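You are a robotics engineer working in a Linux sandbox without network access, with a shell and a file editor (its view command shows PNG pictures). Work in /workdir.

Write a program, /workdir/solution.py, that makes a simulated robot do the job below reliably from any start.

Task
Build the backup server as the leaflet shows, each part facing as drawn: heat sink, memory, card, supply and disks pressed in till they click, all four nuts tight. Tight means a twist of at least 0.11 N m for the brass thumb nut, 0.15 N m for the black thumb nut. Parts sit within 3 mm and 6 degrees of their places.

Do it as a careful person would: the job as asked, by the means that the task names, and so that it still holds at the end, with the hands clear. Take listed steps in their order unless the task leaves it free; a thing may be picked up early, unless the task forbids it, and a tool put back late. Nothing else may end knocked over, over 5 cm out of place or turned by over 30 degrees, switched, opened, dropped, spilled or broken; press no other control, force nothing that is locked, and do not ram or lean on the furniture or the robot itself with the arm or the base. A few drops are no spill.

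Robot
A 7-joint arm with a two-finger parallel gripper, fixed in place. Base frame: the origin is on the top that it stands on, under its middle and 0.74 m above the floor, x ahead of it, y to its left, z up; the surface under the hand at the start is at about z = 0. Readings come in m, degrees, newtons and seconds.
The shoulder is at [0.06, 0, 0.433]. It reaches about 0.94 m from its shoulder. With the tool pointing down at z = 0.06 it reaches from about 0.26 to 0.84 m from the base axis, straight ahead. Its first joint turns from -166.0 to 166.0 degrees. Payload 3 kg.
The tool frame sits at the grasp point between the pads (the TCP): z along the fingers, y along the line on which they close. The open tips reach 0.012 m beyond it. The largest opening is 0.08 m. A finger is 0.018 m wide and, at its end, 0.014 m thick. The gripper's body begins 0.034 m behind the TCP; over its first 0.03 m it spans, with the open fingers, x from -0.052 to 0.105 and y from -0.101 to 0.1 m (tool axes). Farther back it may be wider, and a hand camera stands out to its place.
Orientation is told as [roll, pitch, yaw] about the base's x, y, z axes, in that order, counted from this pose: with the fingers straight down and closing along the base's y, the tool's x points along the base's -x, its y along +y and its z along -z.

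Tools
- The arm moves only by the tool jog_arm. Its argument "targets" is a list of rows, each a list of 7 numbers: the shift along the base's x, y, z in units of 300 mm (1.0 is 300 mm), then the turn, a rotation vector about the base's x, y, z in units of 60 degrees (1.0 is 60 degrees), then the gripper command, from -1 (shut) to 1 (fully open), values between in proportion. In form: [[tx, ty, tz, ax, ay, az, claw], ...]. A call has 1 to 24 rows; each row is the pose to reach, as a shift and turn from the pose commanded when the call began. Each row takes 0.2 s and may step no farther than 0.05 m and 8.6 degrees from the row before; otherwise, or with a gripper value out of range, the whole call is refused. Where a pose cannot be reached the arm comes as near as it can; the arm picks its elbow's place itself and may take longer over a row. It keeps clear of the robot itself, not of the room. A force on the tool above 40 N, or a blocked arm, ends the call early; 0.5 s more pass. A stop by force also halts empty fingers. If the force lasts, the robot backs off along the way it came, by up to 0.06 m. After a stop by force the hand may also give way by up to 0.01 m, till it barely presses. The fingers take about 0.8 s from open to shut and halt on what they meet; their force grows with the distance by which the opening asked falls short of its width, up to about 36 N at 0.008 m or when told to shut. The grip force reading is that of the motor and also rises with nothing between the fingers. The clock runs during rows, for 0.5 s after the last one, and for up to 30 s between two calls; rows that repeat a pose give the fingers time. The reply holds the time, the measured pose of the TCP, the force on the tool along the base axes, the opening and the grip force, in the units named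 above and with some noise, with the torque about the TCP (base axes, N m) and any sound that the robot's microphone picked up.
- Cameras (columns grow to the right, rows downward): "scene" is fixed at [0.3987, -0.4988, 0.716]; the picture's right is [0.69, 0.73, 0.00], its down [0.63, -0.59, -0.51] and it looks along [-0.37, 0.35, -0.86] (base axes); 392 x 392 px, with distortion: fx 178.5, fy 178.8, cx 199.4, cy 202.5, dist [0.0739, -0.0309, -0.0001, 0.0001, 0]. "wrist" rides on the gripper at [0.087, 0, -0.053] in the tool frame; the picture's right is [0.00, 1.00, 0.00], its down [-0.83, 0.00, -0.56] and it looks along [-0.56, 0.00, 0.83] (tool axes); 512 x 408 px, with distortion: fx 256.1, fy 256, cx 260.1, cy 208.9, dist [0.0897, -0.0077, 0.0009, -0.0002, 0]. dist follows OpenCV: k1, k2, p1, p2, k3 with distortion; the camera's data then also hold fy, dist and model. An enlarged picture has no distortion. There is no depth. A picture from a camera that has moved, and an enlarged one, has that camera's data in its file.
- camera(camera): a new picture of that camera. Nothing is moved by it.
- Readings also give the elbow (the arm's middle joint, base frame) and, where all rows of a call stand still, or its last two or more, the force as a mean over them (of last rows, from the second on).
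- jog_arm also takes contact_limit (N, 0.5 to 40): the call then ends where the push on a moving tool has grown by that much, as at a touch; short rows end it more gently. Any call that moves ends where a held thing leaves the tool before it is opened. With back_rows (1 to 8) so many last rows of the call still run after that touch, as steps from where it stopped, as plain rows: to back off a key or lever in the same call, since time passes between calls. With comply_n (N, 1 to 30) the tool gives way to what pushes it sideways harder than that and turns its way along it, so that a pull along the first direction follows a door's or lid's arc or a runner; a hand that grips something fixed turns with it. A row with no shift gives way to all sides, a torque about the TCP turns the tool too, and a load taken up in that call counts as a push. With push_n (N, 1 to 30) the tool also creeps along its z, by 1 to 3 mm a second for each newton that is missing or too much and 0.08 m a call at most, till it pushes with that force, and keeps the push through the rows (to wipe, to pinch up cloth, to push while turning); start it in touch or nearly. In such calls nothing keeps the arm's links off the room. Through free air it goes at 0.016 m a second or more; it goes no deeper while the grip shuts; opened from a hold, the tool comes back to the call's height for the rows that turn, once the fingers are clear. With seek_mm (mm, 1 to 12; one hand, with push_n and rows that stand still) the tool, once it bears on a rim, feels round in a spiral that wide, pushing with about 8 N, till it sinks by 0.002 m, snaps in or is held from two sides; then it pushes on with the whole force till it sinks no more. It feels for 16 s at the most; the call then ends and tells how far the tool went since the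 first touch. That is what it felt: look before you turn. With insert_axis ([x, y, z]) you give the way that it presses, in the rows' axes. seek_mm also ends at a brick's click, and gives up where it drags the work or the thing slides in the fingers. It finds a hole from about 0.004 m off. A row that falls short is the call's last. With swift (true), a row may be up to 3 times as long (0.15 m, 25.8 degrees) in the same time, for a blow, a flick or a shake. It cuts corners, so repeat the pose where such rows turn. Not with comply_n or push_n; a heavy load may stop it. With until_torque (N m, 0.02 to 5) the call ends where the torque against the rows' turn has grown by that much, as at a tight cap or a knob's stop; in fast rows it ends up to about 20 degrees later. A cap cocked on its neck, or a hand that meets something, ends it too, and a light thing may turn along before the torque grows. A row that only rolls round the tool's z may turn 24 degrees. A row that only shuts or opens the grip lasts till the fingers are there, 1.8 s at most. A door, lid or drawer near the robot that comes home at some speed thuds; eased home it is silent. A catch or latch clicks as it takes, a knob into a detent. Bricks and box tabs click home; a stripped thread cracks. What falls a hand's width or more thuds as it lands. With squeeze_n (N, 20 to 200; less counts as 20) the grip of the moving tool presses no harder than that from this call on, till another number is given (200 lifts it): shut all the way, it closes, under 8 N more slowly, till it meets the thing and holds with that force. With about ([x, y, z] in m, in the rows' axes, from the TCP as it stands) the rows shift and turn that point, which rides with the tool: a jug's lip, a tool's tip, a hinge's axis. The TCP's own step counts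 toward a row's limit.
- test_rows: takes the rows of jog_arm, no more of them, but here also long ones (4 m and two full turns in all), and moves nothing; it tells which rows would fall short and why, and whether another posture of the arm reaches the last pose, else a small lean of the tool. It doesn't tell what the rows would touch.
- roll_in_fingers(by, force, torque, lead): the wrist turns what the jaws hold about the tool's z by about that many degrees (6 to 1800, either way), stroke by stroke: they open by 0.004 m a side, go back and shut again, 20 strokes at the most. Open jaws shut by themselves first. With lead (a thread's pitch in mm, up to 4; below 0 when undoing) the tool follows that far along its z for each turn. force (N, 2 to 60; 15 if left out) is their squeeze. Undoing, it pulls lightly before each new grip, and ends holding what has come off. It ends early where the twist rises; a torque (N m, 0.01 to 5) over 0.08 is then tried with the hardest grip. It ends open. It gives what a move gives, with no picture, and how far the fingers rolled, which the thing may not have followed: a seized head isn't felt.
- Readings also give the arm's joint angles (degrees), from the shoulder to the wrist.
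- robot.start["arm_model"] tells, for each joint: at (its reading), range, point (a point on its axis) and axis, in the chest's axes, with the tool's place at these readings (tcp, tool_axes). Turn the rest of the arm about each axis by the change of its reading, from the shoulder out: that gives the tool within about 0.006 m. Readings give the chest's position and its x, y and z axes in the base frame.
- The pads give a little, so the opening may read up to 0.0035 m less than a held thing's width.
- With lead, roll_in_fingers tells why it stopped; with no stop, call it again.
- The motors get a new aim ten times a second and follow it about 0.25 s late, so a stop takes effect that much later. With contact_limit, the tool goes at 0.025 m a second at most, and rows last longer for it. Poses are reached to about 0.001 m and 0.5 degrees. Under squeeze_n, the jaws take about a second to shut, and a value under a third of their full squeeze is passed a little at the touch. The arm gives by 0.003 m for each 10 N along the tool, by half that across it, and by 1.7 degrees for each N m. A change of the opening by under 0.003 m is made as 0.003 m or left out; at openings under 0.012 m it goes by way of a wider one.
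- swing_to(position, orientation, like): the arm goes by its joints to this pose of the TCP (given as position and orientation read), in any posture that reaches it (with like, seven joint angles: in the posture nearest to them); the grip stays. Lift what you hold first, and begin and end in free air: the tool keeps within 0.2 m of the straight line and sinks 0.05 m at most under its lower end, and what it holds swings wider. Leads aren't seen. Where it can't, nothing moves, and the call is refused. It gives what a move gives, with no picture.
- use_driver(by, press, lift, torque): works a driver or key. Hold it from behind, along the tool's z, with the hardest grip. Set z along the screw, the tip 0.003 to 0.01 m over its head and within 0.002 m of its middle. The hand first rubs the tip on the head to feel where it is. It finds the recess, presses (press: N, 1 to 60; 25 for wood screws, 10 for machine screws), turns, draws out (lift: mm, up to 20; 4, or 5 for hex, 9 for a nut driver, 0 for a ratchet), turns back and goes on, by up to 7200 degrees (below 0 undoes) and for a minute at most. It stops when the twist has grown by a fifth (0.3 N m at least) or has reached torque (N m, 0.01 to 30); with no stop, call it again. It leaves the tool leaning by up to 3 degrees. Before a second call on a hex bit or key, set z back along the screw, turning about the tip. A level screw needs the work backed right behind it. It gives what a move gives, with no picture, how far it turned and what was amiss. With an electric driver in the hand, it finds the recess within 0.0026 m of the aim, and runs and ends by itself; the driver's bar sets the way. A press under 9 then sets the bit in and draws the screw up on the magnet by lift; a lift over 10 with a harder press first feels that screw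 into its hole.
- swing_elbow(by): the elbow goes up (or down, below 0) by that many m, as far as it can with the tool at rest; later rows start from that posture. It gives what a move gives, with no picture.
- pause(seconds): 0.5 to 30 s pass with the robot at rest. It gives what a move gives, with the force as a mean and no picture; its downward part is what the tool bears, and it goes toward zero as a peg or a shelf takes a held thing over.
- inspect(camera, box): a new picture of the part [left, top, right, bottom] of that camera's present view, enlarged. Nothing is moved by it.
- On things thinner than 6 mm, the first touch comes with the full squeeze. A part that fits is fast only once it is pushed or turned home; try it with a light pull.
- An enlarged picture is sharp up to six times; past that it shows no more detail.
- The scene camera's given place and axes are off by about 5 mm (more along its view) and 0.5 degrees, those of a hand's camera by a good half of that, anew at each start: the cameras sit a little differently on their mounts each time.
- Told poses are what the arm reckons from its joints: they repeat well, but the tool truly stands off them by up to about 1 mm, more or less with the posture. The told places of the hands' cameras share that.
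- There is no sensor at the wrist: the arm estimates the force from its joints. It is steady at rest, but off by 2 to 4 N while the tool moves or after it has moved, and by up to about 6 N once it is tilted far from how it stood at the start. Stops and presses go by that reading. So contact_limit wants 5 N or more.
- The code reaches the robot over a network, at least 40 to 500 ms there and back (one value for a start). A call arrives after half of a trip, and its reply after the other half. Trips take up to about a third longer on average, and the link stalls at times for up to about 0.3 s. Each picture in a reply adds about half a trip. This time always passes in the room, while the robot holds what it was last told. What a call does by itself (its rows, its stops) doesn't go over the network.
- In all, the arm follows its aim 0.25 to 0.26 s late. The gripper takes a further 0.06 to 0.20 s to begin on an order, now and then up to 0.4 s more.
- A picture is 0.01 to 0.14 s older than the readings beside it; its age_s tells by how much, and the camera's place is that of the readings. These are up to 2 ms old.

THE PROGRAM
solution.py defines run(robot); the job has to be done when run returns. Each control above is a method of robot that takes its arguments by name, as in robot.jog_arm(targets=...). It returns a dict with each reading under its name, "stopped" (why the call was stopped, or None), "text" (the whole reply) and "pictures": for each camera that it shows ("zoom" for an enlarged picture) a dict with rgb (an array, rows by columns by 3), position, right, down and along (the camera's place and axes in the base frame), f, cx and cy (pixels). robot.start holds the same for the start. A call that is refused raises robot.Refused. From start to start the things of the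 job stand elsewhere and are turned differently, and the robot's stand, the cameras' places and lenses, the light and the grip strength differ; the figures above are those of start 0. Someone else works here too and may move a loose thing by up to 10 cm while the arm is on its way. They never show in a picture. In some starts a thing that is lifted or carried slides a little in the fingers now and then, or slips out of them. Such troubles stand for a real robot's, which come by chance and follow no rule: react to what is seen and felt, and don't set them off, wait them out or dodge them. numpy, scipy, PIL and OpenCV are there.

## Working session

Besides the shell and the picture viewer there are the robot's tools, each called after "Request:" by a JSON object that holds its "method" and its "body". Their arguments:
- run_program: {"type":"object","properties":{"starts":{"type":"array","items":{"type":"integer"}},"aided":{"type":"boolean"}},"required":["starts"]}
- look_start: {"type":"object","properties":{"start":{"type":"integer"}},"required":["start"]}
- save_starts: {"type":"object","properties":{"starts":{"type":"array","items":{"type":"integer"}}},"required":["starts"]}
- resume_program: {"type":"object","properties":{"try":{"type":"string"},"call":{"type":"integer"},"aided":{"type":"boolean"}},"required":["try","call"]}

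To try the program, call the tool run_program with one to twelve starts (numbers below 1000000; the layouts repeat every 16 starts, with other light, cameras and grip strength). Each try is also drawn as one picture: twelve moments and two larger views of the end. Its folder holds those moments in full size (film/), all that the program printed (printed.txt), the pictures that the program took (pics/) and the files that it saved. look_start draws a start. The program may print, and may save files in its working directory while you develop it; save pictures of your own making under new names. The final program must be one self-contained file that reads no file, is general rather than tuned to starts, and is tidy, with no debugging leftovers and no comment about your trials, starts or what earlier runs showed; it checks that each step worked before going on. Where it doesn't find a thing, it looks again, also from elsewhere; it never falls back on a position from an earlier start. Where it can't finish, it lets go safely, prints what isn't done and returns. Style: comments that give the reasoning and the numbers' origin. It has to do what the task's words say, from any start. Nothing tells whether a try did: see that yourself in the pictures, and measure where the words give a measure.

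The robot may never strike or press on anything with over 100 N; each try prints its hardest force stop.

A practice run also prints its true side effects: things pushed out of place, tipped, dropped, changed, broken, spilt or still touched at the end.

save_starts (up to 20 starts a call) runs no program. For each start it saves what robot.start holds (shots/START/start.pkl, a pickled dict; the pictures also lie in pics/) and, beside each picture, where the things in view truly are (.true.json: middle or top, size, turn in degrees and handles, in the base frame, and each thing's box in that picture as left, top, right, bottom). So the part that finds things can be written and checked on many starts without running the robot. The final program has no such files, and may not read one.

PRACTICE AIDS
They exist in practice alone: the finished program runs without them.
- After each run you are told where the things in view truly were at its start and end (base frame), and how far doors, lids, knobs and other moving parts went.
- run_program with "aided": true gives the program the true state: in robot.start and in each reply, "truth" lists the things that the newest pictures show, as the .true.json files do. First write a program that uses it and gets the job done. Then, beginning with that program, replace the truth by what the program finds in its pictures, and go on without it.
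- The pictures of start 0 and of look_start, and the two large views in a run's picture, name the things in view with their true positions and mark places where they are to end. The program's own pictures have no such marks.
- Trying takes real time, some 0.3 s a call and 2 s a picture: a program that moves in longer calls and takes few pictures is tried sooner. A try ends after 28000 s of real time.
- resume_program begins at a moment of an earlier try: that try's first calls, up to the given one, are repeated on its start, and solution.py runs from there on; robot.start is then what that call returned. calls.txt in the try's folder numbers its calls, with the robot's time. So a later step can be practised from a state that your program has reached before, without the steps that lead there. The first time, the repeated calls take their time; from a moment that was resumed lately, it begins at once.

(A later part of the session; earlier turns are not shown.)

```bash
cd /workdir; cat src/30_vision.py
```

```text
# ---------------------------------------------------------------------------------------------------------------------
# Seeing: shapes, pictures, and fitting the one to the other
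# ---------------------------------------------------------------------------------------------------------------------

def block(x, y, z, colour=None, is_round=False):
    """A solid in millimetres. Each of x, y, z is a (low, high) pair, or a size about zero."""
    spans = np.array([s if isinstance(s, tuple) else (-s / 2, s / 2) for s in (x, y, z)], float) * MM
    return spans.mean(1), abs(spans[:, 1] - spans[:, 0]) / 2, is_round, colour


def about(middle, size):
    return middle - size / 2, middle + size / 2


def rod(x, y, diameter, z, colour=None):
    return block(about(x, diameter), about(y, diameter), z, colour, True)


def loop(corners):
    """The closed chain of line segments through these points."""
    corners = np.asarray(corners, float)
    return np.stack([corners, np.roll(corners, -1, 0)], 1)


def ring(centre, diameter, axis=2, sides=40, phase=0):
    """A circle or regular polygon drawn on a face, in millimetres."""
    spoke = np.eye(3)[(axis + 1) % 3] * diameter / 2
    return loop((np.array(centre) + rot(axis, phase + np.arange(sides) * 360 / sides) @ spoke) * MM)


def frame(x, y, z):
    """A rectangle drawn on a level face, in millimetres."""
    centre, half = block(x, y, (z, z))[:2]
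    return loop(centre + half * [[1, 1, 0], [-1, 1, 0], [-1, -1, 0], [1, -1, 0]])


class Shape:
    """Blocks and upright rods, with lines drawn on them."""

    CORNERS = np.array(list(itertools.product((-1, 1), repeat=3)))
    EDGES = np.array([(a, b) for a, b in itertools.combinations(CORNERS, 2) if abs(a - b).sum() == 2])

    def __init__(self, solids, lines=()):
        self.centres, self.halves, self.is_round = (np.array([s[i] for s in solids]) for i in range(3))
        self.colours = [s[3] for s in solids]
        lines = list(lines)
        for centre, half, is_round, colour in solids:
            if colour and is_round:
                lines += [ring((centre + end * half * Z) / MM, 2 * half[0] / MM) for end in (-1, 1)]
            elif colour:  # a solid without a colour only hides what is behind it
                lines.append(centre + half * self.EDGES)
        self.lines = np.concatenate(lines + [np.zeros((0, 2, 3))])
        self.low, self.high = (self.centres - self.halves).min(0), (self.centres + self.halves).max(0)
        self.middle, self.radius = (self.low + self.high) / 2, norm(self.high - self.low) / 2
        self.corners = self.middle + (self.high - self.low) / 2 * self.CORNERS

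    def extent(self, direction):
        """How far the shape reaches against and along a direction."""
        square, round_ = self.halves @ abs(direction), self.halves[:, ::2] @ [norm(direction[:2]), abs(direction[2])]
        reach = np.where(self.is_round, round_, square)
        return (self.centres @ direction - reach).min(), (self.centres @ direction + reach).max()

    def outline(self, eye):
        """All line segments, with the flanks of the rods as seen from this point."""
        seen = self.is_round & np.array([bool(c) for c in self.colours])
        centres, halves = self.centres[seen], self.halves[seen]
        away = (eye - centres) * [1, 1, 0]
        spread = np.degrees(np.arccos(np.minimum(halves[:, 0] / np.maximum(norm(away), 1e-6), 1)))
        flanks = [centres + np.einsum("nij,nj->ni", rot(2, side * spread), unit(away)) * halves[:, :1]
                  for side in (1, -1)]
        return np.concatenate([self.lines] + [np.stack([f - halves * Z, f + halves * Z], 1) for f in flanks])

    def hides(self, eye, points, grown=-0.00015):
        """Which points lie behind a solid, seen from the eye (both in this shape's frame)."""
        halves = np.maximum(self.halves + grown, 0)
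        start, way = eye - self.centres, (points - eye)[:, None] + 1e-12
        first, second = (-halves - start) / way, (halves - start) / way
        enter, leave = np.minimum(first, second), np.maximum(first, second)
        a, b = (way[..., :2] ** 2).sum(2), (way[..., :2] * start[:, :2]).sum(2)
        chord = np.sqrt(np.maximum(b * b - a * ((start[:, :2] ** 2).sum(1) - halves[:, 0] ** 2), 0))
        enter = np.maximum(enter.max(2), np.where(self.is_round, (-b - chord) / a, 0))
        leave = np.minimum(leave.min(2), np.where(self.is_round, (-b + chord) / a, 1))
        return (enter < np.minimum(leave, 1)).any(1)


def spaced(lines, spacing):
    """Evenly spaced places along line segments: the segment's index and the share of its length."""
    lengths = norm(lines[:, 1] - lines[:, 0]) + 1e-9
    ends = np.cumsum(lengths)
    places = np.arange(spacing / 2, ends[-1], spacing)
    index = np.searchsorted(ends, places)
    return index, 1 - (ends[index] - places) / lengths[index]


def along(lines, index, share):
    way = lines[index, 1] - lines[index, 0]
    return lines[index, 0] + share[:, None] * way, unit(way)


# Hue (degrees), saturation and brightness of each material, as seen against the table's own grey in varied light.
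ANY_HUE, DIRECTIONS = (-180, 180), 8
COLOURS = {"brass": ((34, 50), (0.4, 1), (0.3, 9)), "yellow": ((44, 54), (0.4, 1), (0.5, 9)),
           "orange": ((14, 27), (0.55, 1), (0.4, 9)), "copper": ((12, 30), (0.5, 1), (0.15, 9)),
           "red": ((-14, 5), (0.35, 1), (0.2, 9)), "green": ((130, 180), (0.25, 1), (0.1, 1)),
           "blue": ((219, 232), (0.5, 1), (0.35, 9)), "black": (ANY_HUE, (0, 0.3), (0, 0.5)),
           "graphite": (ANY_HUE, (0, 0.3), (0, 0.72)), "dark": (ANY_HUE, (0, 0.2), (0, 0.45)), "grey": (ANY_HUE, (0, 0.17), (0.15, 1.2)),
           "steel": (ANY_HUE, (0, 0.2), (0.2, 9)), "pale": (ANY_HUE, (0, 0.18), (0.65, 9)), "tin": (ANY_HUE, (0, 0.24), (0.4, 9)),
           "mat": ((203, 219), (0.25, 0.65), (0.3, 1.3)), "ground": (ANY_HUE, (0, 0.15), (0.5, 9))}
LAYERS = {colour: DIRECTIONS + i for i, colour in enumerate(COLOURS)}


def within(values, limits, softness):
    return np.clip(1 + np.minimum(values - limits[0], limits[1] - values) / softness, 0, 1)


def table_grey(views):
    """The table fills most of the brighter, colourless part of the pictures."""
    pixels = np.concatenate([view.rgb[::6, ::6].reshape(-1, 3) for view in views]).astype(float)
    light = pixels.mean(1)
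    tint = pixels.std(1) / (light + 5)
    bright = light >= np.median(light)
    return np.median(pixels[bright & (tint <= np.percentile(tint[bright], 70))], 0)


class View:
    """A picture without distortion. `screens` lists (shape, pose) pairs that may stand in front of things."""

    def __init__(self, picture, mount, screens=(), white=None):
        axes = Rotation.from_matrix(np.array([picture[name] for name in ("right", "down", "along")]).T).as_matrix()
        self.told = Pose(picture["position"], axes)
        self.camera = self.told @ mount
        self.f, self.centre = picture["f"], np.array([picture["cx"], picture["cy"]]) - 0.2
        self.rgb = picture["rgb"]
        self.size = np.array(self.rgb.shape[1::-1])
        self.screens, self.white, self.maps = list(screens), white, {}
        # The tensor sums squared slopes over the colours.
        du, dv = (cv2.Scharr(self.tone(), -1, *order) / 32 for order in ((1, 0), (0, 1)))
        self.tensor = np.stack([(du * du).sum(2), (du * dv).sum(2), (dv * dv).sum(2)], 2)
        grain = np.sqrt(np.percentile(self.tensor[..., 0] + self.tensor[..., 2], 30))
        self.faint = 0.004 + 2 * grain  # an edge of this slope counts half

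    def tone(self):
        """The smoothed picture, to a power that lifts the edges between the many dark faces."""
        return cv2.GaussianBlur(((self.rgb.astype(np.float32) + 8) / 263) ** 0.6, (0, 0), 0.7)

    def project(self, points):
        local = (points - self.camera.t) @ self.camera.R
        return local[..., :2] / np.maximum(local[..., 2:], 0.01) * self.f + self.centre

    def shows(self, pixels, margin=3):
        return ((pixels >= margin) & (pixels <= self.size - 1 - margin)).all(-1)

    def slope(self, tensor, normals):
        """The picture's slope across an edge with this normal, less what runs the other way."""
        u, v = normals[..., 0], normals[..., 1]
        across = tensor[..., 0] * u * u + 2 * tensor[..., 1] * u * v + tensor[..., 2] * v * v
        return np.sqrt(np.maximum(across - 4 * (tensor[..., 0] + tensor[..., 2] - across), 0))

    def strength(self, slope):
        return slope ** 2 / (slope ** 2 + self.faint ** 2)

    def clues(self, cell):
        """Maps of how much each edge direction and each plain colour shows within about a cell (pixels) of a place."""
        if not self.maps:
            angles = np.arange(DIRECTIONS) * np.pi / DIRECTIONS
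            edges = [self.strength(self.slope(self.tensor, np.array([-np.sin(a), np.cos(a)], np.float32)) / 2)
                     for a in angles]
            plain = 1 - 0.5 * self.strength(np.sqrt(self.tensor[..., 0] + self.tensor[..., 2]) / 3)
            balanced = cv2.GaussianBlur(((self.rgb + 4.0) / (self.white + 4)).astype(np.float32), (0, 0), 0.7)
            hue, saturation, brightness = cv2.split(cv2.cvtColor(balanced, cv2.COLOR_RGB2HSV))
            colours = [plain * within(wrap(hue - sum(h) / 2) + sum(h) / 2, h, 6) * within(saturation, s, 0.12)
                       * within(brightness, b, 0.15) for h, s, b in COLOURS.values()]
            colours[-1] = np.maximum(*colours[-2:])  # a mat is ground too
            self.maps[1] = (np.stack(edges + colours, 2) * 255).astype(np.uint8)
        cell = int(round(1.4 ** round(math.log(max(cell, 1), 1.4))))  # few sizes, so that the maps can be kept
        if cell not in self.maps:
            pooled = cv2.dilate(self.maps[1], np.ones((cell // 2 * 2 + 1,) * 2, np.uint8))
            self.maps[cell] = np.ascontiguousarray(pooled[::cell // 3 + 1, ::cell // 3 + 1])
        return self.maps[cell], cell // 3 + 1

    def play_down_known(self):
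        """Weakens the edges of known things in the maps, so that a search goes by what is new."""
        maps = self.clues(1)[0]
        known, covered = np.zeros((*maps.shape[:2], DIRECTIONS), np.uint8), np.zeros(maps.shape[:2], np.uint8)
        for shape, pose in self.screens:
            if not len(shape.lines):  # the fingers, the robot's plate and the leaflet: whatever shows on them is known
                for corners in shape.centres[:, None] + shape.halves[:, None] * Shape.CORNERS:
                    cv2.fillConvexPoly(covered, cv2.convexHull(self.project(pose @ corners).astype(np.int32)), 1)
            else:
                points, tangents = along(*self.edge_samples(shape, pose, 3000))
                u, v = np.rint(self.project(pose @ points)).astype(int).T
                normals = self.normals(pose @ points, tangents @ pose.R.T)
                layer = np.rint(np.arctan2(-normals[:, 0], normals[:, 1]) / np.pi * DIRECTIONS).astype(int)
                for turn in (-1, 0, 1):
                    known[v, u, (layer + turn) % DIRECTIONS] = 1
        known |= covered[..., None]
        reach = int(1.5 + 0.001 * self.f / self.camera.t[2])  # the known poses are good to about 1 mm
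        maps[..., :DIRECTIONS] //= 1 + 2 * cv2.dilate(known, np.ones((2 * reach + 1,) * 2, np.uint8))
        self.maps = {1: maps}
        return self

    def segments(self):
        """The straight edges that have not been played down, each as the rays to its two ends."""
        tone, found = self.tone(), [np.zeros((0, 1, 4))]
        for plane in (1.3 * tone.mean(2), 0.5 + tone[..., 0] - tone[..., 1:].mean(2)):  # by brightness and by colour
            found.append(cv2.createLineSegmentDetector().detect(np.clip(255 * plane, 0, 255).astype(np.uint8))[0])
        ends = np.concatenate([lines for lines in found if lines is not None]).reshape(-1, 2, 2)
        way = ends[:, 1] - ends[:, 0]
        layer = np.rint(np.arctan2(way[:, 1], way[:, 0]) / np.pi * DIRECTIONS).astype(int) % DIRECTIONS
        probes = np.clip(np.rint(np.linspace(ends[:, 0], ends[:, 1], 9)).astype(int), 0, self.size - 1)
        ends = ends[(self.clues(1)[0][probes[..., 1], probes[..., 0], layer].mean(0) > 90) & (norm(way) > 14)]
        return np.pad((ends - self.centre) / self.f, ((0, 0), (0, 0), (0, 1)), constant_values=1) @ self.camera.R.T

    def in_sight(self, shape, pose, points):
        """Which points of a placed shape this picture shows."""
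        seen = self.shows(self.project(pose @ points))
        seen[seen] = ~shape.hides(pose.inv @ self.camera.t, points[seen])
        for screen, place in self.screens:
            if screen is not shape or norm(place.t - pose.t) > 0.006:
                seen[seen] = ~screen.hides(place.inv @ self.camera.t, (place.inv @ pose) @ points[seen])
        return seen

    def cover(self, shape, pose):
        """The share of a shape's edges that is neither out of the picture nor behind something else."""
        points = along(shape.lines, *spaced(shape.lines, norm(shape.lines[:, 1] - shape.lines[:, 0]).sum() / 300))[0]
        return self.in_sight(shape, pose, points).sum() / max((~shape.hides(pose.inv @ self.camera.t, points)).sum(), 1)

    def edge_samples(self, shape, pose, count):
        """About so many places on the shape's edges that are in sight, as `spaced` gives them, and the lines."""
        lines = shape.outline(pose.inv @ self.camera.t)
        pixel = norm(pose @ shape.middle - self.camera.t) / self.f
        index, share = spaced(lines, max(3 * pixel, norm(lines[:, 1] - lines[:, 0]).sum() / (8 * count)))
        points, tangents = along(lines, index, share)
        # An edge that points at the camera is too short in the picture to tell anything.
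        seen = abs((unit(points - pose.inv @ self.camera.t) * tangents).sum(1)) < 0.96
        seen[seen] = self.in_sight(shape, pose, points[seen])
        chosen = np.flatnonzero(seen)
        chosen = chosen[np.linspace(0, len(chosen) - 1, min(count, len(chosen))).astype(int)]
        return lines, index[chosen], share[chosen]

    def normals(self, points, tangents):
        way = unit(self.project(points + tangents * 1e-4) - self.project(points))
        return np.stack([-way[..., 1], way[..., 0]], -1)

    def nearest_edges(self, pixels, normals, reach):
        """For each half pixel within reach along each normal: the offset and strength of the nearest edge."""
        offsets = np.arange(-2 * reach, 2 * reach + 1) / 2
        probes = (pixels[:, None] + normals[:, None] * offsets[:, None]).astype(np.float32)
        slope = self.slope(cv2.remap(self.tensor, probes, None, cv2.INTER_CUBIC), normals[:, None])
        before, after = np.roll(slope, 1, 1), np.roll(slope, -1, 1)
        peak = (slope > before) & (slope >= after) & (slope > 0.4 * self.faint)
        peak[:, [0, -1]] = False
        exact = offsets + 0.25 * (after - before) / np.maximum(2 * slope - before - after, 1e-9)
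        column = np.arange(len(offsets))
        left = np.maximum.accumulate(np.where(peak, column, -999), 1)
< truncated lines 256-289 >
... 1]] * [[1], [1], [-corner[axis]]]
        fitting = (0.3 * 2 * half[axis] < norm(way)) & (norm(way) < 2 * half[axis] + 0.006)
        turns.append((frames[fitting] @ own).reshape(-1, 3, 3))
        middles.append(np.repeat(edges[fitting, 0], frames.shape[1], 0) - turns[-1] @ (corner * half))
    return np.concatenate(middles), np.concatenate(turns)


def nudged(pose, pivot, change):
    """A pose shifted (m) and turned (degrees) along and about the axes of a pivot, which is given in its frame."""
    return pose @ pivot @ Pose(change[:3], turn_by(change[3:])) @ pivot.inv


def fit(shape, guess, views, spread, pivot=None, count=400):
    """The pose near a guess at which a shape's edges lie on the pictures' edges, and the share of them that do.

    `spread` tells how far the guess may be off (one sigma): mm along and degrees about the pivot's axes.
    """
    spread = np.array(spread, float) * [MM, MM, MM, 1, 1, 1]
    pivot = pivot or Pose(shape.middle)
    random = np.random.default_rng(0)
    change, share = np.zeros(6), 0.0  # in units of the spread
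    for scatter, tries, widths in ((1, 600, (4, 3, 2, 1.5, 1)), (0.2, 60, (2, 1.5, 1, 0.8)), (0, 1, (1, 0.8, 0.8))):
        pose = nudged(guess, pivot, change * spread)
        steps = [nudged(guess, pivot, (change + 0.01 * e) * spread) for e in np.eye(6)]
        samples = []
        for view in views:
            points, tangents = along(*view.edge_samples(shape, pose, count // len(views)))
            if len(points):
                pixels, normals = view.project(pose @ points), view.normals(pose @ points, tangents @ pose.R.T)
                rates = np.stack([((view.project(p @ points) - pixels) * normals).sum(1) / 0.01 for p in steps], 1)
                samples.append((view, pixels, normals, rates))
        if sum(len(s[1]) for s in samples) < 12:
            return guess, 0.0
        rates = np.concatenate([s[3] for s in samples])
        reach = int(np.clip(3 * scatter * np.percentile(norm(rates), 80), 0, 70)) + 4
        offset, strength = map(np.concatenate, zip(*(v.nearest_edges(p, n, reach) for v, p, n, _ in samples)))
        row = np.arange(len(rates))
        products = (rates[:, :, None] * rates[:, None]).reshape(-1, 36)
        # The few short edges across a long part tell as much about its place as the many along it.
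        balance = np.concatenate([(n @ np.linalg.inv(n.T @ n / len(n) + 0.1 * np.eye(2)) * n).sum(1) for _, _, n, _ in samples])

        def match(moves, width):
            expected = moves @ rates.T
            column = np.clip(np.rint(2 * (expected + reach)).astype(int), 0, 4 * reach)
            found = offset[row, column]
            return found, strength[row, column] * np.exp(-0.5 * ((found - expected) / width) ** 2)

        # Thin walls give many parallel edges to lock on wrongly, so many starts compete and the worse half drops out.
        moves = random.normal(0, 1, (tries, 6)) * scatter * np.linspace(0, 1.5, tries)[:, None] ** 0.5
        trust = 150 / max(len(rates), 60)  # neighbouring samples err together: all count as some 40 at half a pixel
        for width in widths:
            for _ in range(2):
                found, weight = match(moves, width)
                weight = weight * trust / width ** 2
                moves = np.linalg.solve((weight @ products).reshape(-1, 6, 6) + np.eye(6),
                                        ((weight * found) @ rates - change)[..., None])[..., 0]
            shares = match(moves, min(width, 1.5))[1] @ balance / balance.sum()
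            order = np.argsort(0.004 * norm(change + moves) ** 2 - shares)[:len(moves) // 2 + 1]
            moves, share = moves[order], shares[order[0]]
        change = change + moves[0]
    return nudged(guess, pivot, change * spread).squared(), share


def calibrate(shape, guess, views):
    """How the camera truly sits on its mount, and the pose of a shape that stands flat, from views with many yaws."""
    sightings = []
    for view in views:
        own, share = fit(shape, guess, [view], (4, 4, 3, 0.4, 0.4, 0.7), count=600)
        points, tangents = along(*view.edge_samples(shape, own, 150))
        if share > 0.4 and len(points) > 100:
            sightings.append((view, points, view.project(own @ points), view.normals(own @ points, tangents @ own.R.T)))
    if len(sightings) < 3:
        raise Trouble("saw the chassis too seldom to set up the camera")
    # The mount is off by some 3 mm and 0.3 degrees; the shape's height and slant are those of the table.
    spread = np.array([3 * MM] * 3 + [0.4] * 3 + [10 * MM, 10 * MM, 0.02 * MM, 0.01, 0.01, 3])

    def unpack(x):
        x = x * spread
        return Pose(x[:3], turn_by(x[3:6])), nudged(Pose(guess.t * [1, 1, 0], rot(2, guess.yaw)), Pose(), x[6:])

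    def misses(x):
        mount, pose = unpack(x)
        result = [x]
        for view, points, pixels, normals in sightings:
            view.camera = view.told @ mount
            result.append(((view.project(pose @ points) - pixels) * normals).sum(1))
        return np.concatenate(result)

    return unpack(least_squares(misses, np.zeros(12), loss="soft_l1").x)


class Sketch:
    """A shape in one way of resting, boiled down to sample points for a quick search over a wide area.

    There are three groups of samples: edges, faces in the shape's most telling colour, and its other faces together
    with the bare ground around it. A place is a row of x, y, the height of the underside, yaw, and tips about x and y.
    """

    SECTORS, SLANTS = 12, np.array([0, 20, 38, 55, 72])  # the directions for which it is known what is in sight

    def __init__(self, shape, key_colour, turn):
        self.shape, self.key_layer = shape, LAYERS[key_colour]
        self.rest = Pose(-turn @ shape.middle, turn)
        half = abs(self.rest @ shape.corners).max(0)
        self.middle, self.radius = half * Z, norm(half[:2])
        random = np.random.default_rng(0)
        eyes = [self.rest.inv @ (rot(2, 360 * i / self.SECTORS) @ rot(1, slant) @ Z * 0.4)
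                for slant in self.SLANTS for i in range(self.SECTORS)]

        def group(points, extras):
            """The points most often in sight, in random order, with their tangents or layers and their sight table."""
            sight = np.array([~shape.hides(eye, points) for eye in eyes])
            often = sight.mean(0)
            chosen = np.argsort(-np.log(random.random(len(points))) / (often ** 2 + 1e-9))[:120]
            chosen = chosen[often[chosen] > 0.05]
            return self.rest @ points[chosen], extras[chosen], sight[:, chosen]

        def on_faces(colour):
            solids = random.choice([i for i, c in enumerate(shape.colours) if c == colour], 250)
            halves = shape.halves[solids]
            areas = np.cumsum(halves.prod(1)[:, None] / halves * (1 + 8 * abs(turn[2])), 1)  # tops are lit best
            axis = (random.random((250, 1)) * areas[:, 2:] > areas).sum(1)
            spot = random.uniform(-0.65, 0.65, (250, 3))
            spot[np.arange(250), axis] = random.choice(SIDES, 250)
            flank = shape.is_round[solids] & (axis < 2)
            spot[flank, :2] = unit(spot[flank, :2])
            return shape.centres[solids] + spot * halves

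        lines = shape.outline(eyes[0])
        points, tangents = along(lines, *spaced(lines, norm(lines[:, 1] - lines[:, 0]).sum() / 500))
        others = sorted(set(shape.colours) - {None, key_colour})
        border = frame(2 * half[0] / MM + 16, 2 * half[1] / MM + 16, -half[2] / MM)
        ground = self.rest.inv @ along(border, random.integers(0, 4, 250), random.random(250))[0]
        layers = np.repeat([LAYERS[colour] for colour in others + ["ground"]], 250)
        self.groups = [group(points, tangents @ turn.T), group(on_faces(key_colour), np.full(250, self.key_layer)),
                       group(np.concatenate([on_faces(colour) for colour in others] + [ground]), layers)]

    @staticmethod
    def turns(places):
        return rot(0, places[..., 4]) @ rot(1, places[..., 5]) @ rot(2, places[..., 3])

    def pose(self, place):
        return Pose(place[:3] + self.middle, self.turns(place)) @ self.rest

    def promising(self, spots, views):
        """Those of the spots (x, y and level) near which some picture shows both an edge and the key colour."""
        wanted = np.zeros(len(spots), bool)
        for view in views:
            pixels = view.project(spots + 1.5 * self.middle)
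            inside = np.flatnonzero(view.shows(pixels, 0))
            maps, stride = view.clues(2 * self.radius * view.f / view.camera.t[2])
            near = maps[tuple((pixels[inside, ::-1] // stride).astype(int).T)]
            wanted[inside] |= (near[:, self.key_layer] > 110) & (near[:, :DIRECTIONS].max(1) > 128)
        return spots[wanted]

    def rate(self, places, views, tolerance, count, fallen):
        """How well the pictures agree at each place, from 0 to 1. A fallen part may lie on anything."""
        totals, counts = np.zeros((2, 3, len(places)))
        middles, turns = places[:, :3] + self.middle, self.turns(places).astype(np.float32)
        for view in views:
            margin = -0.6 * self.shape.radius * view.f / norm(view.camera.t - middles)[:, None]
            inside = np.flatnonzero(view.shows(view.project(middles), margin))
            if not len(inside):
                continue
            maps, stride = view.clues(tolerance * view.f / np.median(norm(view.camera.t - middles[inside])))
            for rows in np.array_split(inside, len(inside) * count // 40000 + 1):
                towards = unit(np.einsum("nji,nj->ni", turns[rows], view.camera.t - middles[rows]))
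                sector = np.rint(np.arctan2(towards[:, 1], towards[:, 0]) / 2 / np.pi * self.SECTORS).astype(int)
                slant = np.searchsorted((self.SLANTS[1:] + self.SLANTS[:-1]) / 2, np.degrees(np.arccos(towards[:, 2])))
                direction = slant * self.SECTORS + sector % self.SECTORS
                # In the camera's frame, with the coordinate as the first index.
                axes = np.tensordot(view.camera.R.astype(np.float32), turns[rows], (0, 1))
                origins = (view.camera.inv @ middles[rows]).T[..., None].astype(np.float32)
                for i, (points, extras, sight) in enumerate(self.groups):
                    used = slice(count if i == 0 else count // 2)
                    x, y, z = axes @ points[used].T.astype(np.float32) + origins
                    x, y, layer = x / np.maximum(z, 0.01), y / np.maximum(z, 0.01), extras[used]
                    if i == 0:
                        dx, dy, dz = axes @ extras[used].T.astype(np.float32)
                        angle = np.arctan2(dy - y * dz, dx - x * dz)
                        layer = (angle * (DIRECTIONS / np.pi) + (DIRECTIONS + 0.5)).astype(np.int32) % DIRECTIONS
                    u, v = ((w * (view.f / stride) + float(c / stride + 1.5)).astype(np.int32) - 1
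                            for w, c in zip((x, y), view.centre))
                    seen = sight[direction, used] & (u >= 0) & (u < maps.shape[1]) & (v >= 0) & (v < maps.shape[0])
                    values = maps.take((v * maps.shape[1] + u) * maps.shape[2] + layer, mode="clip")
                    totals[i, rows] += (values * seen).sum(1) / 255
                    counts[i, rows] += seen.sum(1)
        edges, key, around = totals / (counts + 0.05 * count)  # what is hardly in any picture must not score by luck
        return edges ** 0.6 * (key * (0.5 + 0.5 * around)) ** 0.3 if fallen else np.cbrt(edges * key * around)

    def best(self, places, views, tolerance, count, fallen, keep=None):
        return places[np.argsort(-self.rate(places, views, tolerance, count, fallen))[:keep]]

    def from_grid(self, views, spots, heights, period, fallen=False):
        """Promising places on a coarse grid, and its steps. `spots` gives the (x, y) to try for a grid step.
        A fallen part may also be tipped, and between the heights."""
        random = np.random.default_rng(0)
        step = np.clip(self.radius / 8, 0.005, 0.012)
        yaws = np.linspace(0, period, max(round(np.radians(period) * self.radius / step), 1), endpoint=False)
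        ground, places = spots(step), []
        for level in np.unique(np.round(np.array(heights) / 0.02) * 0.02 + 0.004):
            near = self.promising(np.c_[ground, np.full(len(ground), level)], views)
            layer = np.c_[np.repeat(near, len(yaws), 0), np.tile(yaws, len(near)), np.zeros((len(near) * len(yaws), 2))]
            for tip in (0, 20) if fallen else (0,):
                layer[:, 4:] = random.normal(0, tip, (len(layer), 2))
                places.append(self.best(layer, views, 1.6 * step, 12, fallen, len(layer) // 8 + 3000))
        places = self.best(np.concatenate(places), views, 1.6 * step, 40, fallen, 3000 if fallen else 1500)
        if not fallen:
            places = np.concatenate([places[abs(places[:, 2] - z) < 0.0125] * [1, 1, 0, 1, 1, 1] + np.pad(z * Z, (0, 3))
                                     for z in heights])
        return places, np.array([step, step, 0.02 * fallen, period / len(yaws), 22 * fallen, 22 * fallen])

    def from_poses(self, views, middles, turns):
        """The most promising of these poses of the shape's middle as places, and about how far they may be off."""
        angles = Rotation.from_matrix(turns @ self.rest.R.T).as_euler("XYZ", degrees=True) if len(turns) else middles
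        places = self.best(np.c_[middles - self.middle, angles[:, [2, 0, 1]]], views, 0.005, 14, True, 5000)
        return self.best(places, views, 0.004, 50, True, 400), np.array([0.005, 0.005, 0.005, 7, 7, 7])

    def refine(self, views, places, steps, period, most, fallen=False):
        """The best distinct places that come of varying these at random by ever smaller steps."""
        random = np.random.default_rng(0)
        while steps[0] > 0.0016 and len(places):
            steps = steps * 0.7
            children = places + random.normal(0, 0.4, (11, *places.shape)) * steps
            places = self.best(np.r_[places, children.reshape(-1, 6)], views, 1.5 * steps[0],
                               50 if steps[0] > 0.0025 else 120, fallen)
            # Only a few of each neighbourhood go on, so that one good find does not crowd out the others.
            cells = np.floor(places[:, :4] / [0.012, 0.012, 1, 30]).astype(int) @ [1, 1000, 0, 1000000]
            order = np.argsort(cells, kind="stable")
            rank = np.arange(len(order)) - np.searchsorted(cells[order], cells[order])
            places = places[np.sort(order[rank < (24 if fallen else 8)])[:500]]
        found = []
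        while len(places) and len(found) < most:
            found.append(places[0])
            turned = abs(wrap(places[:, 3] - places[0, 3], period or 1)) > 25
            places = places[(norm(places[:, :2] - places[0, :2]) > max(0.006, self.radius / 3)) | turned]
        return np.reshape(found, (-1, 6))
```

```bash
cd /workdir; sed -n 252,295p src/30_vision.py; cat src/40_parts.py
```

```text
        peak[:, [0, -1]] = False
        exact = offsets + 0.25 * (after - before) / np.maximum(2 * slope - before - after, 1e-9)
        column = np.arange(len(offsets))
        left = np.maximum.accumulate(np.where(peak, column, -999), 1)
        right = np.minimum.accumulate(np.where(peak, column, 999)[:, ::-1], 1)[:, ::-1]
        nearest = np.clip(np.where(column - left <= right - column, left, right), 0, column[-1])
        return (np.take_along_axis(np.where(peak, exact, 999), nearest, 1),
                np.take_along_axis(self.strength(slope) * peak, nearest, 1))


def edges_in_space(views):
    """The ends of straight edges, wherever pictures from two places may show the same one. The longest come first."""
    found, lengths = [np.zeros((0, 2, 3))], [np.zeros(0)]
    for (eye, rays), (other_eye, other_rays) in itertools.combinations([(v.camera.t, v.segments()) for v in views], 2):
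        if norm(other_eye - eye) > 0.03:
            # Each segment spans a plane with its camera. Two planes meet in a line, on which the rays mark the ends.
            planes, others = unit(np.cross(rays[:, 0], rays[:, 1]))[:, None], unit(np.cross(other_rays[:, 0], other_rays[:, 1]))[None]
            ends = np.concatenate([start + r * ((n @ (stop - start))[..., None] / (r * n[:, :, None]).sum(3))[..., None]
                                   for start, stop, r, n in ((eye, other_eye, rays[:, None], others),
                                                             (other_eye, eye, other_rays[None], planes))], 2)
            marks = ((ends - ends[:, :, :1]) * unit(ends[:, :, 1:2] - ends[:, :, :1])).sum(3)
            shared = marks[..., 1::2].min(2) - marks[..., ::2].max(2)
            good = ((shared > np.maximum(0.4 * np.ptp(marks, axis=2), 0.01)) & (norm(np.cross(planes, others)) > 0.07)
                    & (abs(ends[..., 2] - 0.07) < 0.075).all(2))
            found.append(np.take_along_axis(ends[good], np.argsort(marks[good])[:, [0, 3], None], 1))
            lengths.append(shared[good])
    return np.concatenate(found)[np.argsort(-np.concatenate(lengths))]


def boxes_on(edges, half):
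    """Middles and axes for all ways in which a box can have an edge on one of these, with a corner at either end."""
    edges = np.concatenate([edges, edges[:, ::-1]])
    way = edges[:, 1] - edges[:, 0]
    level = unit(np.cross(Z, way) + 1e-9)
    frames = np.stack([unit(way), level, np.cross(unit(way), level)], 2)[:, None] @ rot(0, np.arange(0, 360, 8))
    middles, turns = [], []
    for corner, axis in itertools.product(Shape.CORNERS, range(3)):
        own = -corner[axis] * np.eye(3)[[axis, axis - 2, axis - 1]] * [[1], [1], [-corner[axis]]]
        fitting = (0.3 * 2 * half[axis] < norm(way)) & (norm(way) < 2 * half[axis] + 0.006)
        turns.append((frames[fitting] @ own).reshape(-1, 3, 3))
        middles.append(np.repeat(edges[fitting, 0], frames.shape[1], 0) - turns[-1] @ (corner * half))
    return np.concatenate(middles), np.concatenate(turns)


# ---------------------------------------------------------------------------------------------------------------------
# The kit. Sizes are measured from close pictures, to about 0.1 mm. Each part's origin is the middle of its underside,
# and its axes are those of the chassis when it faces as the leaflet draws it: x towards the disks, y to the supply.
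# ---------------------------------------------------------------------------------------------------------------------

FLOOR, STANDOFF, BOARD_TOP, SHOULDER_OF_POST = 8, 15, 3, 108.7
BOARD_PLACE = (-82, -35)
HOLES = ((-53, -50), (53, 44))  # in the board; the studs stand under them
STUD_TOP, POST_TOP = 30, 131
SOCKET, CHIPSET, CARD_SLOT, MEMORY_SLOTS = (32, -30), (-17, -9), (-52, -4), ((-16, 28), (-16, 51))
SUPPLY_PLACE, FAN_PLACES, POSTS = (-85, 73), ((12, -50), (12, 50)), ((76, -90), (76, 90))
BAYS = [(100, 26 * (i - 2.5)) for i in range(6)]
DISK_ORDER = ("blue", "orange", "blue", "blue", "orange", "blue")


def pockets(places, length, width, z, colour):
    """Solids and lines of pockets. Their rims are flat for 1.65 mm and then slope inwards, to lead a part in."""
    return ([block(about(x, length), about(y, width), z, colour) for x, y in places],
            [frame(about(x, length - 3.3), about(y, width - 3.3), z[1]) for x, y in places])


def assembled(*groups):
    return Shape(*([item for group in groups for item in group[i]] for i in range(2)))


def chassis_shape():
    x, y = (-155, 155), (-110.6, 108)
    walls = [block(span, y, (0, 22), "steel") for span in ((-155, -152.3), (152.3, 155))]
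    walls += [block(x, span, (0, 22), "steel") for span in ((-110.6, -107.9), (105.3, 108))]
    solids, lines = walls + [block(x, y, (0, FLOOR))], [frame((-152.3, 152.3), (-107.9, 105.3), FLOOR)]
    for hole in itertools.product(*zip(*HOLES)):
        place = np.add(BOARD_PLACE, hole)
        solids.append(rod(*place, 11.2, (FLOOR, STANDOFF), "brass"))
        if hole in HOLES:
            solids.append(rod(*place, 4.9, (STANDOFF, STUD_TOP - 1.6), "steel"))
    for place in POSTS:
        solids += [rod(*place, 10.4, (FLOOR, SHOULDER_OF_POST)),
                   rod(*place, 6, (SHOULDER_OF_POST, POST_TOP - 1.7), "steel")]
        top = ring((*place, SHOULDER_OF_POST), 12.1, sides=6, phase=30)
        lines += [top, np.stack([top[:, 0], top[:, 0] * [1, 1, 0] + FLOOR * MM * Z], 1)]
    return assembled((solids, lines), pockets([SUPPLY_PLACE], 117.3, 51.3, (FLOOR, 22), "steel"),
                     pockets(FAN_PLACES, 22.2, 57.2, (FLOOR, 32), "black"),
                     pockets(BAYS, 79, 21.1, (FLOOR, 63), "dark"))


def board_shape():
    x, y = SOCKET
    solids = [block(130, 125, (0, BOARD_TOP), "green"),
              block(about(CHIPSET[0], 22), about(CHIPSET[1], 22), (BOARD_TOP, 23), "black"),
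              block(about(x, 13.6), about(y, 13.6), (BOARD_TOP, 3.2), "dark"),
              block(about(x, 35.4), about(y, 35.4), (BOARD_TOP, 3.1), "brass")]
    for a in SIDES:
        solids += [block(about(x + a * 19.8, 1.8), about(y, 41.4), (BOARD_TOP, 6), "pale"),
                   block(about(x, 41.4), about(y + a * 19.8, 1.8), (BOARD_TOP, 6), "pale")]
        for b in SIDES:  # the corner brackets that take the heat sink
            solids += [block(about(x + a * 25.8, 1.6), about(y + b * 21.1, 11), (BOARD_TOP, 15), "black"),
                       block(about(x + a * 21.1, 11), about(y + b * 25.8, 1.6), (BOARD_TOP, 15), "black")]
    return assembled((solids, [ring((*hole, BOARD_TOP), 6.8) for hole in HOLES]),
                     pockets([CARD_SLOT], 10.55, 51.25, (BOARD_TOP, 10), "pale"),
                     pockets(MEMORY_SLOTS, 75.2, 10.55, (BOARD_TOP, 10), "blue"))


def disk_shape(colour):
    label = [loop(np.array([[-29.5, -5.9, 13.3], [29.5, -5.9, 13.3], [29.5, -5.9, 86.7], [-29.5, -5.9, 86.7]]) * MM)]
    return Shape([block(69.7, 11.8, (0, 94.8), "steel"), block(69.7, 11.8, (94.8, 100), colour),
                  block((3.2, 32.6), 9.6, (100, 119.6), colour), block(71, 13, (0, 20))], label)


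def nut_shape(head, neck, neck_height, bore, colour):
    top = neck_height + 10
    return Shape([rod(0, 0, head, (neck_height, top), colour), rod(0, 0, neck, (0, neck_height), colour)],
                 [ring((0, 0, z), bore) for z in (0, top)])


RESTS = {"upright": np.eye(3), "on +x": rot(1, 90), "on -x": rot(1, -90), "on +y": rot(0, -90), "on -y": rot(0, 90),
         "upside down": rot(1, 180)}


class Kind:
    """A sort of part: its looks, its bulk, the turn after which it is the same again, and how many the kit has."""

    def __init__(self, name, colour, shape, hull, period, count=1):
        self.name, self.colour, self.shape, self.hull = name, colour, shape, Boxes.of(hull)
        self.period, self.count = period, count
        # Nuts are round, and they come lying any way up.
        self.rests = ["upright", "on +x", "upside down"] if period == 0 else list(RESTS)
        self.usual_rests = self.rests if period == 0 else ["upright"]

    def rest_at(self, pose):
        """The way of resting that a pose comes nearest to."""
        return max(RESTS, key=lambda rest: RESTS[rest][2] @ pose.R[2])

    def colour_in(self, rest):
        """The most telling colour: the supply's label and the processor's lid may be out of sight."""
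        hidden = self is SUPPLY and rest != "upright" or self is PROCESSOR and rest == "upside down"
        return self.shape.colours[0] if hidden else self.colour


def span(place, length, width, low, high):
    return *about(place[0], length), *about(place[1], width), low, high


MIDDLE = (0, 0)
CHASSIS = Kind("chassis", "dark", chassis_shape(),
               [(-155, 155, -111, 108, 0, FLOOR), (-155, -152, -111, 108, 0, 22), (152, 155, -111, 108, 0, 22),
                (-155, 155, -111, -108, 0, 22), (-155, 155, 105, 108, 0, 22), (60.5, 139.5, -76, 76, 0, 63),
                span(SUPPLY_PLACE, 117, 51, 0, 22)] + [span(p, 22, 57, 0, 32) for p in FAN_PLACES]
               + [span(p, 11, 11, 0, SHOULDER_OF_POST) for p in POSTS] + [span(p, 6, 6, 0, POST_TOP) for p in POSTS]
               + [span(np.add(BOARD_PLACE, h), 5, 5, 0, STUD_TOP) for h in HOLES], 360)
BOARD = Kind("mainboard", "green", board_shape(),
             [span(MIDDLE, 130, 125, 0, BOARD_TOP), span(CHIPSET, 22, 22, 0, 23), span(CARD_SLOT, 10.5, 51, 0, 10),
              span(SOCKET, 41, 41, 0, BOARD_TOP)] + [span(p, 75, 10.5, 0, 10) for p in MEMORY_SLOTS]
             + [span(np.add(SOCKET, (a * 21, b * 21)), 11, 11, 0, 15) for a in SIDES for b in SIDES], 360)
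BRASS_NUT = Kind("brass thumb nut", "brass", nut_shape(19, 12.8, 12.1, 5.5, "brass"), [span(MIDDLE, 17.5, 17.5, 12, 22), span(MIDDLE, 12.8, 12.8, 0, 12)], 0, 2)
PROCESSOR = Kind("processor", "tin", Shape([block(33.8, 33.8, (0, 1.5), "green"), block(32.3, 32.3, (1.5, 6), "tin")]),
                 [span(MIDDLE, 34, 34, 0, 6)], 90)
HEAT_SINK = Kind("heat sink", "copper", Shape([block(45.8, 45.7, (0, 5.5), "copper")]
                                    + [block(46, about(4.04 * (i - 5.5), 1.75), (5.5, 32), "copper") for i in range(12)]),
                 [span(MIDDLE, 46, 46, 0, 32)], 180)
MEMORY = Kind("memory module", "green", Shape([block(68, 1.6, (0, 30), "green"), block(69, 4, (0, 7))]
                                     + [block(about(16 * (i - 1.5), 12), 3.7, (11, 27.1), "black") for i in range(4)]),
              [span(MIDDLE, 68, 3.7, 0, 30)], 180, 2)
CARD = Kind("card", "red", Shape([block(1.65, 44, (0, 46.1), "red"), block(13.8, (-21.8, -3.1), (28.3, 43.9), "steel"),
                           block(3.7, (0, 16.1), (14.2, 31.1), "black"), block(4, 45, (0, 7))]),
            [span(MIDDLE, 3.7, 44, 0, 46), (-7, 7, -22, -3, 28, 44)], 360)
SUPPLY = Kind("power supply", "yellow", Shape([block(109.2, 43.3, (0, 39.8), "black"),
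                                     block((-49.7, 5.7), 32.2, (39.8, 39.9), "yellow")]),
              [span(MIDDLE, 110, 44, 0, 40)], 360)
FAN = Kind("fan", "grey", Shape([block(15.1, 50, (0, 50.1), "grey"), block(16, 51, (0, 9))], [ring((x, 0, 25.1), 45.8, 0) for x in (-7.5, 7.5)]),
           [span(MIDDLE, 15, 50, 0, 50)], 180, 2)
DISKS = {colour: Kind(colour + " disk", colour, disk_shape(colour), [span(MIDDLE, 70, 12, 0, 100), (3, 33, -5, 5, 100, 120)],
                      360, DISK_ORDER.count(colour)) for colour in ("orange", "blue")}
BAR = Kind("clamp bar", "yellow", Shape([block(16, 202.2, (0, 9.6), "yellow")], [ring((0, y, 9.6), 7.7) for y in (-90, 90)]),
           [span(MIDDLE, 16, 202, 0, 10)], 180)
BLACK_NUT = Kind("black thumb nut", "graphite", nut_shape(24, 14, 8.1, 6.6, "graphite"), [span(MIDDLE, 22, 22, 8, 18), span(MIDDLE, 14, 14, 0, 8)], 0, 2)


def fixture(length, width, z, is_pocket=False):
    """A mat, or a stand or pocket on one."""
    solids, rim = pockets([MIDDLE], length, width, z, "mat")
    return Kind("fixture", "mat", Shape(solids, rim * is_pocket), [span(MIDDLE, length, width, *z)], 180)


# What keeps a part upright on its mat, in the part's frame.
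HOLDERS = {PROCESSOR: fixture(24, 24, (-8, 0)), MEMORY: fixture(76, 11.5, (0, 8), True),
           CARD: fixture(11.5, 52, (0, 8), True), FAN: fixture(23, 58.3, (0, 10), True),
           **dict.fromkeys(DISKS.values(), fixture(78.3, 20.3, (0, 22), True))}
# The leaflet is an A3 sheet that leans back at 60 degrees, 8 mm up from where its plane meets the table.
LEAFLET_SLOPE = Pose(R=rot(0, 60)) @ at(0, 8, 0)
LEAFLET_FRAMES = [frame(420, (0, 297), 0), frame(402, (8, 94), 0), frame(402, (95, 182), 0), frame((-122, -41), (8, 182), 0)]
LEAFLET = Kind("leaflet", "pale", Shape([block(420, (4, 5), (0, 1))], [LEAFLET_SLOPE @ f for f in LEAFLET_FRAMES]), [], 360)
LEAFLET.hull = Boxes.join([Boxes.of([(-212, 212, 0, 299, -150, 0)]).placed(LEAFLET_SLOPE), Boxes.of([(-212, 212, 3, 160, 0, 8)])])
LEAFLET_SHEET = Shape([block(420, (0, 297), (-2, 0))])
LEAFLET_GROUND = Boxes.of([(-212, 212, 0, 400, 0, 8)])  # covered by it, or out of reach behind it
# Large things come first, so that small ones are not mistaken for details of them.
KINDS = [BOARD, SUPPLY, BAR, *DISKS.values(), HEAT_SINK, CARD, MEMORY, FAN, PROCESSOR, BRASS_NUT, BLACK_NUT]
```

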